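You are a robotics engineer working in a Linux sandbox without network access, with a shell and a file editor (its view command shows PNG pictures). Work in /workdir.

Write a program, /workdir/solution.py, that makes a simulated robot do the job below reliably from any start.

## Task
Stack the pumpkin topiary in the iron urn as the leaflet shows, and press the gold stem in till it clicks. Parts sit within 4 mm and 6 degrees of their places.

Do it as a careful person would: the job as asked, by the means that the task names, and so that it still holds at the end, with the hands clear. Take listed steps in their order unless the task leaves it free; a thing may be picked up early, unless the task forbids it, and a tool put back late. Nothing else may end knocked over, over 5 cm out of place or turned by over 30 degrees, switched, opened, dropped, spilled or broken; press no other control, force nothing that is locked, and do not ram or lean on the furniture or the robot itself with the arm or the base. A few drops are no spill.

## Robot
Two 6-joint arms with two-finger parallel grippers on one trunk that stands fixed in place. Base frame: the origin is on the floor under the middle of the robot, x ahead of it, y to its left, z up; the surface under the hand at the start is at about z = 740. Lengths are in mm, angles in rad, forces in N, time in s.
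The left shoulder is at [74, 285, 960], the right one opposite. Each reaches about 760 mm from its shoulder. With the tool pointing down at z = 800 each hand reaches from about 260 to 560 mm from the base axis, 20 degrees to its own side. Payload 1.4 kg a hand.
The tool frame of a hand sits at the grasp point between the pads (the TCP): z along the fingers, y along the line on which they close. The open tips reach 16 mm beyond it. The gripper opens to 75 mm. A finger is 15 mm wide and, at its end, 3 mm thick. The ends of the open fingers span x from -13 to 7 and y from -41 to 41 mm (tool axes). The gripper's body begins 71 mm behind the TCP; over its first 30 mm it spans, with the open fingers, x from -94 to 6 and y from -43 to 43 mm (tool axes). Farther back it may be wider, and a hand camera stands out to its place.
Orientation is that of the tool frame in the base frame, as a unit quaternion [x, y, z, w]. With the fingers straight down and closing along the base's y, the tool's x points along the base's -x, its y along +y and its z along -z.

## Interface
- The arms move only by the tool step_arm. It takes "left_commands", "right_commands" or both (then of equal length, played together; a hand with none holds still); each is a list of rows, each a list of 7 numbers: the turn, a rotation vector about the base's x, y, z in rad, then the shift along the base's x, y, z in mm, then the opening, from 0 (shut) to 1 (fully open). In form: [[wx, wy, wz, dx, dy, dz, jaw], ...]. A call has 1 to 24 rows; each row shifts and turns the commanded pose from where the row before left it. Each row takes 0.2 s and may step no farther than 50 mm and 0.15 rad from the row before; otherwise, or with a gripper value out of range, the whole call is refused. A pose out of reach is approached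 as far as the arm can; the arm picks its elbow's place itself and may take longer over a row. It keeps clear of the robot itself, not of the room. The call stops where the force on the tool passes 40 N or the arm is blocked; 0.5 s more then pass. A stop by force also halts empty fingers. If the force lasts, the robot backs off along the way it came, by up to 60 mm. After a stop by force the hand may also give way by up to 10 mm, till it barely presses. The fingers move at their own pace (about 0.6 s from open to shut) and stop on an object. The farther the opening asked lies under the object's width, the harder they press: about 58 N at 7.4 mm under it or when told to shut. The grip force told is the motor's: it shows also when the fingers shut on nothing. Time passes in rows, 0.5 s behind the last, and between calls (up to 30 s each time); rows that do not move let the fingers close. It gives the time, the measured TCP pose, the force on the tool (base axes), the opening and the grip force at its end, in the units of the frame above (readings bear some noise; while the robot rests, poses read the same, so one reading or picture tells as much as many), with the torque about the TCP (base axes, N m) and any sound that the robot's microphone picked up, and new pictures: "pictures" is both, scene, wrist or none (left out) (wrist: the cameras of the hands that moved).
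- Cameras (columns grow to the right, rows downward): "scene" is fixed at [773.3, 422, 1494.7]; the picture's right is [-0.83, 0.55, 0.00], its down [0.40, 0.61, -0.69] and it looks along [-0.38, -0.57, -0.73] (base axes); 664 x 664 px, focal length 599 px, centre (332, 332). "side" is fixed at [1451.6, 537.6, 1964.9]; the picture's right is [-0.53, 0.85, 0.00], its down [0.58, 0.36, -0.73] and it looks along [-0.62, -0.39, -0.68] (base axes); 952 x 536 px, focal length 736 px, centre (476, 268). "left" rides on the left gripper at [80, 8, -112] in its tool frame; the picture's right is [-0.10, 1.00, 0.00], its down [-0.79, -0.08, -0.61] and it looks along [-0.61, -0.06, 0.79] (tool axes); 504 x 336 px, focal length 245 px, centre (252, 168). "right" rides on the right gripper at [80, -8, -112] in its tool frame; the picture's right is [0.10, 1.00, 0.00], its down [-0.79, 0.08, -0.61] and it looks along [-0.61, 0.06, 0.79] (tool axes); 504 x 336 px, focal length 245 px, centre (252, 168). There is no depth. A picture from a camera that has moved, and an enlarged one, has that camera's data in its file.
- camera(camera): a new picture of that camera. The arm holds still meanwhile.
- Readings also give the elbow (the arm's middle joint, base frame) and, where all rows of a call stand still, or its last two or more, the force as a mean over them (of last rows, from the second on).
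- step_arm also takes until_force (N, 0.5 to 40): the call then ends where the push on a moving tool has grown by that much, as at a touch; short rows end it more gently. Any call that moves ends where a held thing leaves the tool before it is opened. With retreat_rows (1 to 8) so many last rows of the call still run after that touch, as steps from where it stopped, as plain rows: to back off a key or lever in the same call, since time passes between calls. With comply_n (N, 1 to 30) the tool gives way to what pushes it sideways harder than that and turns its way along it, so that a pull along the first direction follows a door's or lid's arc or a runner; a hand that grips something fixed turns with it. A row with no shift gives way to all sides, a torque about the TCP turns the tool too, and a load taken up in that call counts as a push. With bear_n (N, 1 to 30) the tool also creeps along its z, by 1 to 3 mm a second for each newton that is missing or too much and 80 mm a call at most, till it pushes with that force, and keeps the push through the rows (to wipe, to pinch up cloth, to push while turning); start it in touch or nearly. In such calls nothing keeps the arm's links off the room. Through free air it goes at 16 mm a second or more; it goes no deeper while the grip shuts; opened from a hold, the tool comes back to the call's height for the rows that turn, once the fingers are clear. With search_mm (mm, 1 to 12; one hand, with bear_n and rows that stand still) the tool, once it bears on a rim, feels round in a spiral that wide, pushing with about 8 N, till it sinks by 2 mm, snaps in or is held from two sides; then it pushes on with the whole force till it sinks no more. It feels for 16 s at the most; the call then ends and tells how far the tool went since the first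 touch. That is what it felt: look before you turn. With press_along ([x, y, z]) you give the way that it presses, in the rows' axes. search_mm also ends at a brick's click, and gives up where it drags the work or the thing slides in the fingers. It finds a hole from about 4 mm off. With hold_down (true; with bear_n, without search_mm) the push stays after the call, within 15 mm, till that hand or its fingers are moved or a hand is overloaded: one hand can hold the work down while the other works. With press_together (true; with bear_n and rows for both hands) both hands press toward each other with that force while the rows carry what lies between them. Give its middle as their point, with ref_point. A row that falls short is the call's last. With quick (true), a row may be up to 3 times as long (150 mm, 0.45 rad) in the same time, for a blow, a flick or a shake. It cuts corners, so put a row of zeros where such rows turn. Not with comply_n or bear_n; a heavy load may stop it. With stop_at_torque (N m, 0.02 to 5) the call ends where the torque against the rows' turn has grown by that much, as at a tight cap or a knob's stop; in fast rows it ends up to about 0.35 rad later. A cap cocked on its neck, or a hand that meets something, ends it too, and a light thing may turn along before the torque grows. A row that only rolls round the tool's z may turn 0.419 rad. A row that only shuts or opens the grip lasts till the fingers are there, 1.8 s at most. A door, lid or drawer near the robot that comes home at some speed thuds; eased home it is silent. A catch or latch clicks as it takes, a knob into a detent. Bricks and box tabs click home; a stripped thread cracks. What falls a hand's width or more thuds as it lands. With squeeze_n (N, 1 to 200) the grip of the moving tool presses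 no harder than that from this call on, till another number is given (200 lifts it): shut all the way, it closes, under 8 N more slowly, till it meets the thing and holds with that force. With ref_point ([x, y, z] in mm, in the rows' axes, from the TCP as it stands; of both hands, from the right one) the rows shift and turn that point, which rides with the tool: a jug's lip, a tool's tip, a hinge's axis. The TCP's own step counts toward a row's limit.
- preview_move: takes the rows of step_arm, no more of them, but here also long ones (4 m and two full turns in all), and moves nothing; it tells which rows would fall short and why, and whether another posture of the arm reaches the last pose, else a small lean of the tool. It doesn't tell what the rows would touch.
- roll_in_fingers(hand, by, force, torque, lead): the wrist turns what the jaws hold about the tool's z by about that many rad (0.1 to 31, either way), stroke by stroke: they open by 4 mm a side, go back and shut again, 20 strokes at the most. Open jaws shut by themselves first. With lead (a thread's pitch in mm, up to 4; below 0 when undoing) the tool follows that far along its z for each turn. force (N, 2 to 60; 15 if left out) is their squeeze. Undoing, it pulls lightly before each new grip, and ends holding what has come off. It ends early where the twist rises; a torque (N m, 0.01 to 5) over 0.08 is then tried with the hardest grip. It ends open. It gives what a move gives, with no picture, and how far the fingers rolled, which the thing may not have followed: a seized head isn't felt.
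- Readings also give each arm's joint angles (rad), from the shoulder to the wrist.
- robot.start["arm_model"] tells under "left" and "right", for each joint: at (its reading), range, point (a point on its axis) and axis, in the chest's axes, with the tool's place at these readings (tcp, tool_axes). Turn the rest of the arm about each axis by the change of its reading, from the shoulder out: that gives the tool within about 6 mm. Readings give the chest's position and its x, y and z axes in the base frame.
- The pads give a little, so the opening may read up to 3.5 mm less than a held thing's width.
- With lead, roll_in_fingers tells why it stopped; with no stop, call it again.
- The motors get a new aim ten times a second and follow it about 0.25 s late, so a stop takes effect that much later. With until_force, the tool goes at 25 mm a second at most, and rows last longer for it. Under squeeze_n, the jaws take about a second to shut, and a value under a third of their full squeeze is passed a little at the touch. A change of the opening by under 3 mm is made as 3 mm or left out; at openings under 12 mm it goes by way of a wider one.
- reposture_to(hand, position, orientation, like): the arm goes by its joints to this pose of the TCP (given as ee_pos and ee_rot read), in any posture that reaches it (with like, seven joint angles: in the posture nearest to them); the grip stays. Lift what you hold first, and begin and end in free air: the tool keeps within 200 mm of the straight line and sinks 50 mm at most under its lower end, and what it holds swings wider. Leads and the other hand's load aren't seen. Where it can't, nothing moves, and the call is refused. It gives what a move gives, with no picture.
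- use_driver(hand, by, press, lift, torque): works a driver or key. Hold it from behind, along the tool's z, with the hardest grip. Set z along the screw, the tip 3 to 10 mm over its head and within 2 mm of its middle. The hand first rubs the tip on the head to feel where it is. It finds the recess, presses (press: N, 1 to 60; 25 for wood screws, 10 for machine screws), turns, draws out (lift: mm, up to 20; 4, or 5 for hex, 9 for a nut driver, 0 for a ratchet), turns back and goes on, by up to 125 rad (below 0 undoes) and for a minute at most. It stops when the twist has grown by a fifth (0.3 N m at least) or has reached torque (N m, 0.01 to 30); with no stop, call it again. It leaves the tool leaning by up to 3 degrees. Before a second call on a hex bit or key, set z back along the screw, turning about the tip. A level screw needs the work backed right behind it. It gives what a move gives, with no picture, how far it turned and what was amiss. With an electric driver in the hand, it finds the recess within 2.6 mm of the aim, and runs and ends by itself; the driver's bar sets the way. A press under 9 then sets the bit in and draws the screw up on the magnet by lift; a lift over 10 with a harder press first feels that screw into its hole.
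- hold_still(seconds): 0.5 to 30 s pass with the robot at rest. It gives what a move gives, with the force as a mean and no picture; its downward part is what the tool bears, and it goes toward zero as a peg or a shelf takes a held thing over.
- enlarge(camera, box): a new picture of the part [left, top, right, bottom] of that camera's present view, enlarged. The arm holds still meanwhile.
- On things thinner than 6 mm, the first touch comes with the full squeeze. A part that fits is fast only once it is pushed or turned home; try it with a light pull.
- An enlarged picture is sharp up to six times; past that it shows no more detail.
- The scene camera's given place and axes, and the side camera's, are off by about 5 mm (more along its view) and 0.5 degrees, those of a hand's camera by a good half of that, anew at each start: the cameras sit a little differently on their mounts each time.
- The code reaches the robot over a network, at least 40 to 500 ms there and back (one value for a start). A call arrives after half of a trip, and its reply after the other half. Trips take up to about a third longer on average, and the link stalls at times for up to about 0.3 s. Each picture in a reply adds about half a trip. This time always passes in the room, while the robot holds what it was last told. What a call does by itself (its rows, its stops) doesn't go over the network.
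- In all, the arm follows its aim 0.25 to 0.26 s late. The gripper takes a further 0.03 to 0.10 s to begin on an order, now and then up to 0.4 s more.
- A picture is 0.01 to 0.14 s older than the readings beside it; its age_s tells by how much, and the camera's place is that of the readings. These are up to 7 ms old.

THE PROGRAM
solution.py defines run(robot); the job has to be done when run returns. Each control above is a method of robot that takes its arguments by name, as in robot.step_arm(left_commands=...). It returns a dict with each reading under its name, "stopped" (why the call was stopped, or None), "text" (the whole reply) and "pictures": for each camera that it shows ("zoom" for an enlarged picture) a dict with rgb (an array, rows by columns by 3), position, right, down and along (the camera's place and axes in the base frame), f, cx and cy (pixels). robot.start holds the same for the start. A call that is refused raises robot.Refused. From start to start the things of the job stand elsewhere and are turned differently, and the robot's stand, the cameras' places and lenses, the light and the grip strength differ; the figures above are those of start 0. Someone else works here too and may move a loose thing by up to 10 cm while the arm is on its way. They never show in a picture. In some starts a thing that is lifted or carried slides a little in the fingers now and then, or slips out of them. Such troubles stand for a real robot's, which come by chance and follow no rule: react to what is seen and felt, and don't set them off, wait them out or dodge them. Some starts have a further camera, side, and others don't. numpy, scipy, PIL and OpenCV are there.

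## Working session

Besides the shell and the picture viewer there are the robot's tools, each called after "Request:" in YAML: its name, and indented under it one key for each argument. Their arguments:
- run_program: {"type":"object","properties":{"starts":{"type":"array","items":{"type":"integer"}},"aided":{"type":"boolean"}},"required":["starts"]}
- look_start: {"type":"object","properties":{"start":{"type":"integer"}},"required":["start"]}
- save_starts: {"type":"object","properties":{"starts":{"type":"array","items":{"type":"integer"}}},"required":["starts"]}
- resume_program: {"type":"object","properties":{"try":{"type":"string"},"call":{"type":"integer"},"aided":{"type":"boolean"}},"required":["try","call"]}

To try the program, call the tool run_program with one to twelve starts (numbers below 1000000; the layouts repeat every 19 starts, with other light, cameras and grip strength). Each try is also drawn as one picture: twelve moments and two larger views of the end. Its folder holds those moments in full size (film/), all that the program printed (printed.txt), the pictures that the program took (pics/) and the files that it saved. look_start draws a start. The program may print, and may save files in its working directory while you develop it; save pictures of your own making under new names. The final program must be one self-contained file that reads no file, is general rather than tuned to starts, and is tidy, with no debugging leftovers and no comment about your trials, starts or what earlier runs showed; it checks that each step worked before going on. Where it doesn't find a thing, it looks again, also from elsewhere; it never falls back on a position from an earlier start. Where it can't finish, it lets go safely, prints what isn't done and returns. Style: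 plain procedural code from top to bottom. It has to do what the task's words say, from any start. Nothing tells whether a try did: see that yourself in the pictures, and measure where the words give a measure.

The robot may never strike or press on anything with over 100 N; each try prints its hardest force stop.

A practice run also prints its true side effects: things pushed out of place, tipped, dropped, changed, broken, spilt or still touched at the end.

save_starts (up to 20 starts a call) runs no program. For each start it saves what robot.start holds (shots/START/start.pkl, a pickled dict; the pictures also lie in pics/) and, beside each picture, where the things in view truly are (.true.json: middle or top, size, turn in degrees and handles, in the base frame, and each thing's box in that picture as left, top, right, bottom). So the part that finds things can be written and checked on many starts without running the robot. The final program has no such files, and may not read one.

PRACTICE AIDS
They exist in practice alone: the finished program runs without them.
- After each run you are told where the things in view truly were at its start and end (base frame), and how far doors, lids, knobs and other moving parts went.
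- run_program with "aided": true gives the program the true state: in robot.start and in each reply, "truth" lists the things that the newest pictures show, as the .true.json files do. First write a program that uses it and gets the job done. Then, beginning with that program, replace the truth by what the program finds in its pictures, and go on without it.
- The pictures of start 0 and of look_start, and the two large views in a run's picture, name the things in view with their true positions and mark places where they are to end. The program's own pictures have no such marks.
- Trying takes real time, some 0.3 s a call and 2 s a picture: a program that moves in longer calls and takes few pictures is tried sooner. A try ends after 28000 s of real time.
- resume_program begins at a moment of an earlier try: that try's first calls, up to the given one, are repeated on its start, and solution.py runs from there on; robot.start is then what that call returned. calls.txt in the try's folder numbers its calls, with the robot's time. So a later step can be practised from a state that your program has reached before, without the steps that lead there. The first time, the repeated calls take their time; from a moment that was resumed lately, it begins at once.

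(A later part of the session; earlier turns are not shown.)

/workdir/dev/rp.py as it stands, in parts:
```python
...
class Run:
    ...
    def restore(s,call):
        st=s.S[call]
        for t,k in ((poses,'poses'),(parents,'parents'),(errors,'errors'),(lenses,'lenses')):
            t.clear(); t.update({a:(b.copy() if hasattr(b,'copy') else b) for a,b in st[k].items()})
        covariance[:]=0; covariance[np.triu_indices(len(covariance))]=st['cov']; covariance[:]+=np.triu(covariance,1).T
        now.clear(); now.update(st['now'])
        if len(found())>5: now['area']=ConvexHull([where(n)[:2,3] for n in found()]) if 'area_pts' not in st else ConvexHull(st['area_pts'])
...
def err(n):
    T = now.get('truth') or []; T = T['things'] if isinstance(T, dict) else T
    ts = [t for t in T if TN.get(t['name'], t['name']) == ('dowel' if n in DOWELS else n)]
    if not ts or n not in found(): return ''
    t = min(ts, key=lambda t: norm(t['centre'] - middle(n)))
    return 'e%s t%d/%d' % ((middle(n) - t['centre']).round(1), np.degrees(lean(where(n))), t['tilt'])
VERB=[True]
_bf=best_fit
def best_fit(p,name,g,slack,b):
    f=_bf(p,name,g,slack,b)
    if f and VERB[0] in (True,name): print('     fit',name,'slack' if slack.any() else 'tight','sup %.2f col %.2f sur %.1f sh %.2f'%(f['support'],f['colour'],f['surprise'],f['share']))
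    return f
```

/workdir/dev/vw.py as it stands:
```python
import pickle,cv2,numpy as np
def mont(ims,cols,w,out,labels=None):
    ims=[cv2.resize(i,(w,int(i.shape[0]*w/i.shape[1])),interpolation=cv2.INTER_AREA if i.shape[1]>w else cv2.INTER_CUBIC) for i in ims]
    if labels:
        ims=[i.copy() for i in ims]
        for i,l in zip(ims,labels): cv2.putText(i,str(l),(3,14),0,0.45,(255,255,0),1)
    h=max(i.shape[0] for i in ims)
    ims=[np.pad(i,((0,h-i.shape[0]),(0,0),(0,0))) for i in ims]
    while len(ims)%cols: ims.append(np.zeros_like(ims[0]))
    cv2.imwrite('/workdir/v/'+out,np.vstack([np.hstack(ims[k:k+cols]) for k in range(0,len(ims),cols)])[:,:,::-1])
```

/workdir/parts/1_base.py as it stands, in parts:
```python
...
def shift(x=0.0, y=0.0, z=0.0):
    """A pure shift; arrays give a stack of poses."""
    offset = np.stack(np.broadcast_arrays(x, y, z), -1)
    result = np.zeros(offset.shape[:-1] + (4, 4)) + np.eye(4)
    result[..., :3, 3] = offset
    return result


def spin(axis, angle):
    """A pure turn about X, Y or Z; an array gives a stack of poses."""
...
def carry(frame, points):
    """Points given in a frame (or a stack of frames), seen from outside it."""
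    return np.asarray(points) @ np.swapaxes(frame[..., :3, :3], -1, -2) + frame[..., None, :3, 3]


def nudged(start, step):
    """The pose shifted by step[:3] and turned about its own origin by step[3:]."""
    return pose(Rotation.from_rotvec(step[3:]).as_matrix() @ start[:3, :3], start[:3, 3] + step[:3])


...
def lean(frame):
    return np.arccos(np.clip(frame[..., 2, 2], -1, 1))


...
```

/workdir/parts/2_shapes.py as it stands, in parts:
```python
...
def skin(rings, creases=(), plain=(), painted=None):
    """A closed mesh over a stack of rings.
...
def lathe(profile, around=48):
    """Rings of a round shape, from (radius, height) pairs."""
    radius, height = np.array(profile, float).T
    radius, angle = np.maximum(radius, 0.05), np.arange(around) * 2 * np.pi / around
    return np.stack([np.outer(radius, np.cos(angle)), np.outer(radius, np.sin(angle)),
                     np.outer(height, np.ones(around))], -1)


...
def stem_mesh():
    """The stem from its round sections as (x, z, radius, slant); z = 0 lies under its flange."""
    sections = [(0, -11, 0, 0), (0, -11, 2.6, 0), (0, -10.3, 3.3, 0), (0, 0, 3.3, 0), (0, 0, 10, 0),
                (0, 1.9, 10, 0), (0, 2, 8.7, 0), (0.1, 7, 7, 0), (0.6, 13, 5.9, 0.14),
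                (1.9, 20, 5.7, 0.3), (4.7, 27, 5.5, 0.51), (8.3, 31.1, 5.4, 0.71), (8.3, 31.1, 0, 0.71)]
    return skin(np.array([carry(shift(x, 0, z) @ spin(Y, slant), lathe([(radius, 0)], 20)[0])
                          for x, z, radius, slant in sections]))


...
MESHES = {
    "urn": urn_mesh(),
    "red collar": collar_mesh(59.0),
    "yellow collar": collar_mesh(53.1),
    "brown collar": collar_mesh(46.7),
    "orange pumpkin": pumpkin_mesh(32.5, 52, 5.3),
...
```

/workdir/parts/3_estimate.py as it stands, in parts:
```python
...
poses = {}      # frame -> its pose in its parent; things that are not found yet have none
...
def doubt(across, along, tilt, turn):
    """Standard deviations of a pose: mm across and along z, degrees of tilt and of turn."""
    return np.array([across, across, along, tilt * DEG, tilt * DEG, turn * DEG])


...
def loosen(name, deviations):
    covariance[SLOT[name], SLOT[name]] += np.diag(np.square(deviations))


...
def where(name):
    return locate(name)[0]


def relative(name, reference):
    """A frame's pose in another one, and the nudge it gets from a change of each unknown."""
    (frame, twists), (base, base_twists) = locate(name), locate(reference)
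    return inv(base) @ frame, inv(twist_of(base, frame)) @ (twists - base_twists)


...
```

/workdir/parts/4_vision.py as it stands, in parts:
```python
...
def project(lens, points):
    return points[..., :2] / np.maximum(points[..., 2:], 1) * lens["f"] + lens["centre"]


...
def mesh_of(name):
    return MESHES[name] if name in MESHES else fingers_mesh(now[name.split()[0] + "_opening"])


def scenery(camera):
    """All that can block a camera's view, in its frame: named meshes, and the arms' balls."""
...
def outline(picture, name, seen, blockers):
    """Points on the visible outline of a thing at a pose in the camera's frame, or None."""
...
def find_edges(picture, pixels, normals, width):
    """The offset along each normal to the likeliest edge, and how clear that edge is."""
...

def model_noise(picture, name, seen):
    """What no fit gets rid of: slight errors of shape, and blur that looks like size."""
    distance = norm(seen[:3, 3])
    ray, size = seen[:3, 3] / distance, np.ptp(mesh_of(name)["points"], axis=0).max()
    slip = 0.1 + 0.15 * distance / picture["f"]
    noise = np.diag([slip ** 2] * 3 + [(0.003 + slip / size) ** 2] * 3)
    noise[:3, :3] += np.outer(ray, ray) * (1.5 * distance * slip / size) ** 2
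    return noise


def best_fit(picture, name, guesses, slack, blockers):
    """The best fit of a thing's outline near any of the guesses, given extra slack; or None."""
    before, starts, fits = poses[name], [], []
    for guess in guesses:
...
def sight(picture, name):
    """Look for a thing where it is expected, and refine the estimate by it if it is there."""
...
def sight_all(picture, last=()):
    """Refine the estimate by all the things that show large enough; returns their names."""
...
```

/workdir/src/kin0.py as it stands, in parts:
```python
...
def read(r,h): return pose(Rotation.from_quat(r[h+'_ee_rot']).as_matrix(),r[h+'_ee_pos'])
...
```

View /workdir/v/a.png

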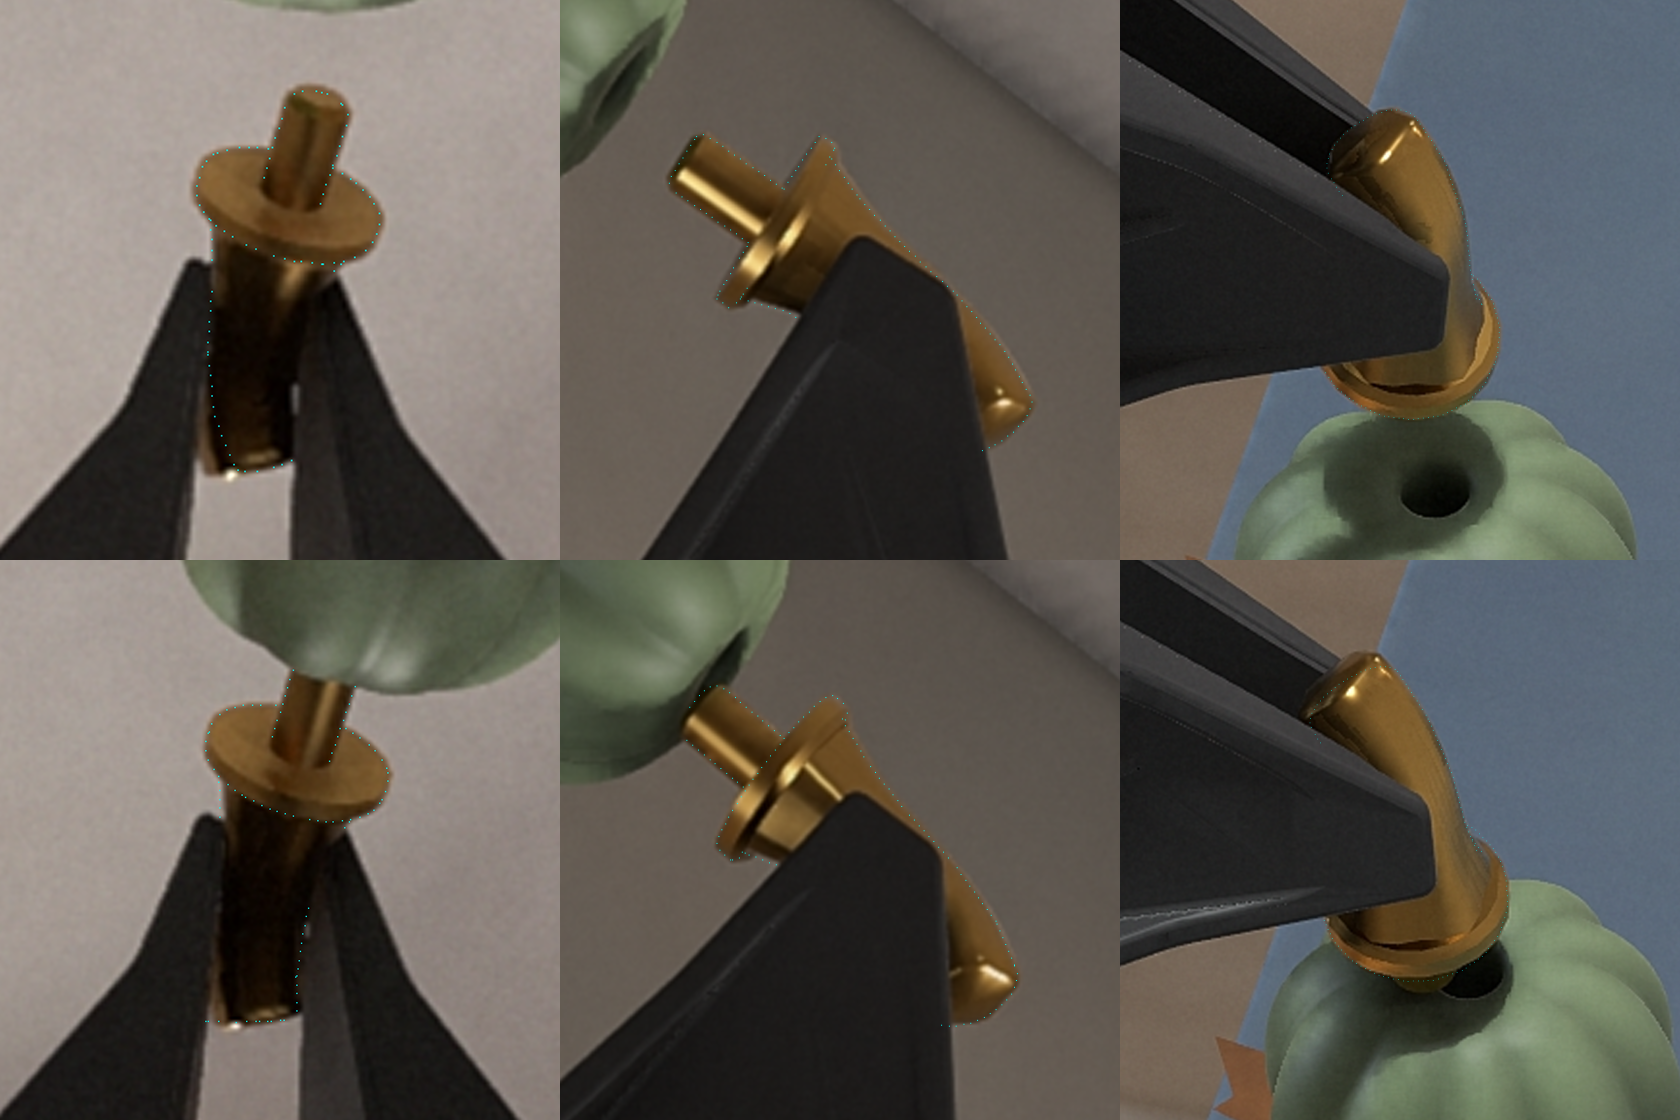

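```bash
cd /workdir && cat > dev/r3.py <<'P'
exec(open('/workdir/dev/rp.py').read())
from scipy.spatial import cKDTree
R=Run('010_start2'); VERB[0]=None; S='gold stem'
calls=[c for c in sorted(R.S) if c>=748 and R.S[c]['parents'].get(S)=='right tool']
trip=[calls[i:i+3] for i in range(0,len(calls)-2,3)][:9]
T=[]
for t in trip:
    vs=[]
    for i,c in enumerate(t):
        p=R.pic(c,True)
        for n in ('brown collar','green pumpkin'): sight(p,n)
        vs.append(dict(pic=p,cam=where(p['camera']),b=scenery(p['camera'])))
    R.restore(t[0]); poses[S]=nudged(poses[S],np.zeros(6))
    for k in range(2):
      for i,c in enumerate(t):
        loosen(S,doubt(1.5,1.5,1,1)); sight(vs[i]['pic'],S)
    T.append(dict(views=vs,pose=where(S)))
NR=int(sys.argv[1])
def mesh(p):
    pr,pl,ch,fr,ft,r2,r7,x7,x13,r13,x20,r20,x27,r27,xt,zt,rt,st,y13,y20,y27,yt,a1,b1,a2,b2,dome,bev=p
    sec=[(0,0,-pl,0,0),(0,0,-pl,pr-ch,0),(0,0,-pl+ch,pr,0),(0,0,0,pr,0),(0,0,0,fr,0),(0,0,ft,fr,0),(0,0,ft+.1,r2,0),(x7,0,7,r7,0),(x13,y13,13,r13,.14),(x20,y20,20,r20,.3),(x27,y27,27,r27,.51),(xt,yt,zt,rt,st),(xt+dome*np.sin(st),yt,zt+dome*np.cos(st),rt-bev,st),(xt+dome*np.sin(st),yt,zt+dome*np.cos(st),0,st)]
    th=np.arange(30)*2*np.pi/30; rings=[]
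    for i,(x,y,z,r,s) in enumerate(sec):
        ring=lathe([(r,0)],30)[0]
        if i>=6:
            u=(z-2)/30; ring=ring*(1+((1-u)*a1+u*a2)*np.cos(NR*th)+((1-u)*b1+u*b2)*np.sin(NR*th))[:,None]
        rings.append(carry(shift(x,y,z)@spin(Y,s),ring))
    return skin(np.array(rings))
names="pr,pl,ch,fr,ft,r2,r7,x7,x13,r13,x20,r20,x27,r27,xt,zt,rt,st,y13,y20,y27,yt,a1,b1,a2,b2,dome,bev".split(',')
p=np.array([3.3,11,.7,10,1.9,8.7,7,.1,.6,5.9,1.9,5.7,4.7,5.5,8.3,31.1,5.4,.71,0,0,0,0,0,0,0,0,.3,.6])
sd=np.array([.3,1,.3,.5,.4,.5,.7,.4,.6,.7,1,.7,1,.7,1.5,1.5,.7,.15,.3,.5,.5,.01,.05,.05,.05,.05,.5,.5])
if NR==0: sd[22:26]=1e-4
p0=p.copy()
for it in range(7):
    H=np.diag(1/sd**2);b=(p0-p)/sd**2;res=[];ms=[mesh(p+np.eye(len(p))[j]*sd[j]*.15) for j in range(len(p))];m0=mesh(p);back=[]
    for t in T:
        n=6+2*3;AA=np.diag(np.r_[[1e-2]*3,[10]*3,[1/.3**2]*6]);AB=np.zeros((n,len(p)));a=np.zeros(n)
        t.setdefault('off',np.zeros(6)); a[6:]=-t['off']/.3**2
        for k,v in enumerate(t['views']):
            pic=v['pic'];MESHES[S]=m0;seen=shift(*t['off'][2*k:2*k+2],0)@inv(v['cam'])@t['pose']
            l=outline(pic,S,seen,v['b']);P=carry(seen,l['points']);N=l['normals'];px=project(pic,P)
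            sc=pic['f']/seen[2,3];w=max(1.0,.3*sc)*([5,4,3,2,1.5,1.3,1.3][it])
            off,cl=find_edges(pic,px,N,w*1.3)
            push=np.c_[N,-(N*P[:,:2]).sum(1)/P[:,2]]*pic['f']/P[:,2:];Rw=v['cam'][:3,:3]
            A=np.zeros((len(P),n));A[:,:3]=push@Rw.T;A[:,3:6]=np.cross(P-seen[:3,3],push)@Rw.T;A[:,6+2*k:8+2*k]=push[:,:2]
            B=np.zeros((len(P),len(p)))
            if it>=2:
              for j in range(len(p)):
                MESHES[S]=ms[j];e=sd[j]*.15;l2=outline(pic,S,seen,([],v['b'][1][:0]));p2=project(pic,carry(seen,l2['points']))
                d,kk=cKDTree(np.c_[p2,l2['normals']*4]).query(np.c_[px,N*4]);ok=(l2['normals'][kk]*N).sum(1)>.97
                B[:,j]=np.where(ok,((p2[kk]-px)*(N+l2['normals'][kk])/2).sum(1)/e,0)
            tr=cl/(w*w+off**2)*min(1,150/len(off))
            AA+=A.T@(A*tr[:,None]);AB+=A.T@(B*tr[:,None]);a+=A.T@(tr*off);H+=B.T@(B*tr[:,None]);b+=B.T@(tr*off);res.append(off[cl>.5]/sc)
        H-=AB.T@np.linalg.solve(AA,AB);b-=AB.T@np.linalg.solve(AA,a);back.append((AA,AB,a))
    dp=np.linalg.solve(H,b);p=p+dp
    for t,(AA,AB,a) in zip(T,back):
        d=np.linalg.solve(AA,a-AB@dp);t['pose']=nudged(t['pose'],d[:6]);t['off']+=d[6:]
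    print(it,'res %.3f'%np.median(np.abs(np.concatenate(res))),'off rms %.2f'%np.std([t['off'] for t in T]),flush=True)
print(dict(zip(names,p.round(2).tolist())))
print(np.array([t['off'] for t in T]).round(1))
for t in T: 
    f=inv(t['views'][0]['cam'])@t['pose']; print(f[:3,3],Rotation.from_matrix(f[:3,:3]).as_rotvec()*57.3,np.degrees(lean(t['pose'])).round(1))
P
python dev/r3.py 0 & python dev/r3.py 5 > /tmp/o5; wait; cat /tmp/o5
```

```text
0 res 0.368 off rms 0.12
1 res 0.290 off rms 0.14
2 res 0.267 off rms 0.16
3 res 0.146 off rms 0.18
4 res 0.119 off rms 0.19
5 res 0.112 off rms 0.20
6 res 0.106 off rms 0.21
{'pr': 3.19, 'pl': 10.85, 'ch': 0.75, 'fr': 9.7, 'ft': 2.26, 'r2': 9.08, 'r7': 6.17, 'x7': -0.85, 'x13': 0.21, 'r13': 5.68, 'x20': 0.98, 'r20': 5.79, 'x27': 3.49, 'r27': 5.37, 'xt': 6.55, 'zt': 30.88, 'rt': 5.32, 'st': 0.65, 'y13': -0.23, 'y20': 0.31, 'y27': -0.0, 'yt': 0.0, 'a1': -0.0, 'b1': 0.0, 'a2': -0.0, 'b2': 0.0, 'dome': 0.01, 'bev': 1.12}
[[-0.1 -0.3  0.   0.  -0.3 -0.2]
 [ 0.1  0.2 -0.1 -0.1  0.1  0.2]
 [ 0.1 -0.  -0.2  0.1  0.1 -0.1]
 [-0.1 -0.1 -0.4  0.1  0.1 -0.3]
 [ 0.3  0.3 -0.2  0.2  0.4  0.2]
 [ 0.2 -0.  -0.2  0.2  0.2 -0.1]
 [-0.1 -0.2 -0.4  0.1  0.1 -0.4]
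 [ 0.2 -0.  -0.3  0.2  0.3 -0.1]
 [ 0.2 -0.1 -0.2  0.3  0.3 -0. ]]
[  3.89 -23.46 140.32] [-55.38  14.55  58.6 ] 9.7
[  3.66 -23.99 140.58] [-55.16  13.58  59.54] 2.8
[  3.67 -23.73 140.26] [-55.48  12.52  58.43] 2.7
[  3.87 -23.44 139.51] [-55.04  13.67  59.59] 2.6
[  3.29 -23.92 140.31] [-55.26  12.45  58.9 ] 2.8
[  3.62 -23.68 140.23] [-55.39  13.62  59.15] 2.6
[  3.82 -23.22 139.03] [-54.52  14.73  61.32] 2.3
[  3.51 -23.54 139.89] [-54.51  14.67  61.07] 2.3
[  3.47 -23.59 140.15] [-54.93  14.85  61.29] 2.5
0 res 0.368 off rms 0.12
1 res 0.290 off rms 0.14
2 res 0.267 off rms 0.17
3 res 0.153 off rms 0.19
4 res 0.114 off rms 0.20
5 res 0.106 off rms 0.21
6 res 0.100 off rms 0.21
{'pr': 3.18, 'pl': 10.91, 'ch': 0.78, 'fr': 9.72, 'ft': 2.16, 'r2': 8.44, 'r7': 6.18, 'x7': -0.34, 'x13': 0.15, 'r13': 5.45, 'x20': 0.99, 'r20': 6.18, 'x27': 3.34, 'r27': 5.17, 'xt': 6.41, 'zt': 30.9, 'rt': 5.34, 'st': 0.63, 'y13': -0.3, 'y20': 0.82, 'y27': -0.26, 'yt': 0.0, 'a1': 0.01, 'b1': 0.08, 'a2': -0.02, 'b2': -0.04, 'dome': -0.05, 'bev': 0.87}
[[-0.1 -0.3  0.   0.  -0.2 -0.2]
 [ 0.1  0.2 -0.1 -0.1  0.1  0.2]
 [ 0.1 -0.  -0.2  0.1  0.1 -0.1]
 [-0.1 -0.2 -0.3  0.1  0.1 -0.3]
 [ 0.4  0.2 -0.2  0.3  0.4  0.2]
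 [ 0.1 -0.  -0.2  0.2  0.2 -0.1]
 [-0.1 -0.2 -0.4  0.1  0.1 -0.4]
 [ 0.2 -0.  -0.3  0.2  0.2 -0.1]
 [ 0.2 -0.1 -0.2  0.3  0.3 -0.1]]
[  3.89 -23.44 140.31] [-55.45  14.26  58.37] 9.9
[  3.66 -23.97 140.59] [-55.44  12.7   58.05] 3.0
[  3.69 -23.72 140.26] [-55.69  11.9   57.29] 2.8
[  3.88 -23.42 139.52] [-55.25  13.19  58.72] 2.7
[  3.33 -23.92 140.32] [-55.36  12.68  58.6 ] 2.9
[  3.62 -23.68 140.21] [-55.54  13.17  58.32] 2.7
[  3.85 -23.23 139.04] [-54.77  14.07  60.15] 2.5
[  3.52 -23.56 139.9 ] [-54.84  13.83  59.59] 2.6
[  3.48 -23.57 140.12] [-55.17  14.25  60.3 ] 2.7
```

```bash
cd /workdir && python - <<'P'
s=open('parts/2_shapes.py').read()
a=s.index('    sections = [(0, -11, 0, 0)'); b=s.index('    return skin(np.array([carry(shift(x, 0, z)')
s=s[:a]+'''    sections = [(0, -10.9, 0, 0), (0, -10.9, 2.45, 0), (0, -10.15, 3.2, 0), (0, 0, 3.2, 0),
                (0, 0, 9.7, 0), (0, 2.2, 9.7, 0), (0, 2.3, 8.6, 0), (0, 7, 6.6, 0),
                (0.2, 13, 5.75, 0.14), (1.1, 20, 5.65, 0.3), (3.5, 27, 5.35, 0.51),
                (6.55, 30.9, 5.3, 0.65), (6.55, 30.9, 0, 0.65)]
'''+s[b:]
open('parts/2_shapes.py','w').write(s)
s=open('parts/4_vision.py').read()
a=s.index('def model_noise'); b=s.index('def best_fit')
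s=s[:a]+'''def model_noise(picture, name, seen):
    """What no fit gets rid of: slight errors of shape, which look most like depth and tilt."""
    distance = norm(seen[:3, 3])
    along = np.outer(seen[:3, 3], seen[:3, 3]) / distance ** 2
    slip = 0.1 + 0.15 * distance / picture["f"]
    share = slip / np.cbrt(np.ptp(mesh_of(name)["points"], axis=0).prod())
    noise = np.diag([slip ** 2] * 3 + [(0.003 + share) ** 2] * 3)
    noise[:3, :3] += along * (2 * distance * share) ** 2
    noise[3:, 3:] += (np.eye(3) - along) * (3 * share) ** 2
    return noise


'''+s[b:]
open('parts/4_vision.py','w').write(s)
P
cat > dev/r1.py <<'P'
exec(open('/workdir/dev/rp.py').read())
R=Run('010_start2'); VERB[0]='gold stem'; ims=[]
for i,c in enumerate((748,749,750,752,753,754,761,762,763)):
    p=R.pic(c,i==0)
    if i%3==0: loosen('gold stem',doubt(1.5,1.5,3,3) if i<6 else doubt(.4,.4,.8,.8))
    r=sight_all(p,('gold stem','green pumpkin')); print(c,p['camera'],err('gold stem'),err('green pumpkin'),relative('gold stem','right')[0][:3,3],relative('gold stem','green pumpkin')[0][:3,3])
P
python dev/r1.py
```

```text
     fit gold stem tight sup 0.84 col 0.71 sur 5.6 sh 0.81
748 right e[-7.5  4.3  0.5] t8/10 e[-11.1   1.7  -1. ] t0/0 [  4.07 -24.41 143.61] [ 2.42  1.75 62.01]
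     fit gold stem tight sup 0.73 col 0.75 sur 14.0 sh 0.80
     fit gold stem slack sup 0.78 col 0.73 sur 6.4 sh 0.81
749 left e[-10.6   2.1  -0.6] t8/10 e[-10.8   1.9  -0.9] t0/0 [  3.68 -23.88 140.47] [-0.85  2.23 60.86]
     fit gold stem tight sup 0.86 col 0.76 sur 4.7 sh 0.73
750 scene e[-11.2   2.3  -0.6] t9/10 e[-11.2   2.1  -0.8] t0/0 [  4.12 -23.66 140.11] [-0.9   2.86 60.79]
     fit gold stem tight sup 0.84 col 0.68 sur 1.0 sh 0.80
752 right e[-11.8   1.6  -0.5] t2/3 e[-11.2   2.1  -0.9] t0/0 [  3.78 -23.8  140.58] [-4.46 -1.35 63.05]
     fit gold stem tight sup 0.85 col 0.70 sur 1.9 sh 0.81
753 left e[-11.6   1.7  -0.6] t2/3 e[-11.2   2.1  -0.8] t0/0 [  3.81 -23.88 140.6 ] [-3.97 -1.34 62.95]
     fit gold stem tight sup 0.82 col 0.83 sur 2.2 sh 0.79
754 scene e[-11.4   1.4  -0.7] t3/3 e[-11.2   2.   -0.8] t0/0 [  3.74 -23.9  140.47] [-4.06 -1.46 62.86]
     fit gold stem tight sup 0.83 col 0.72 sur 1.1 sh 0.73
761 right e[-10.6   1.   -0.5] t2/3 e[-11.2   2.   -0.8] t0/0 [  3.79 -23.88 140.76] [-4.71  0.52 51.14]
     fit gold stem tight sup 0.82 col 0.72 sur 1.2 sh 0.79
762 left e[-10.9   0.8  -0.5] t2/3 e[-11.2   2.   -0.8] t0/0 [  3.75 -23.81 140.64] [-5.01  0.57 51.1 ]
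     fit gold stem tight sup 0.85 col 0.78 sur 1.5 sh 0.82
763 scene e[-10.9   0.9  -0.5] t2/3 e[-11.2   2.   -0.8] t0/0 [  3.77 -23.81 140.69] [-4.98  0.63 51.13]
```

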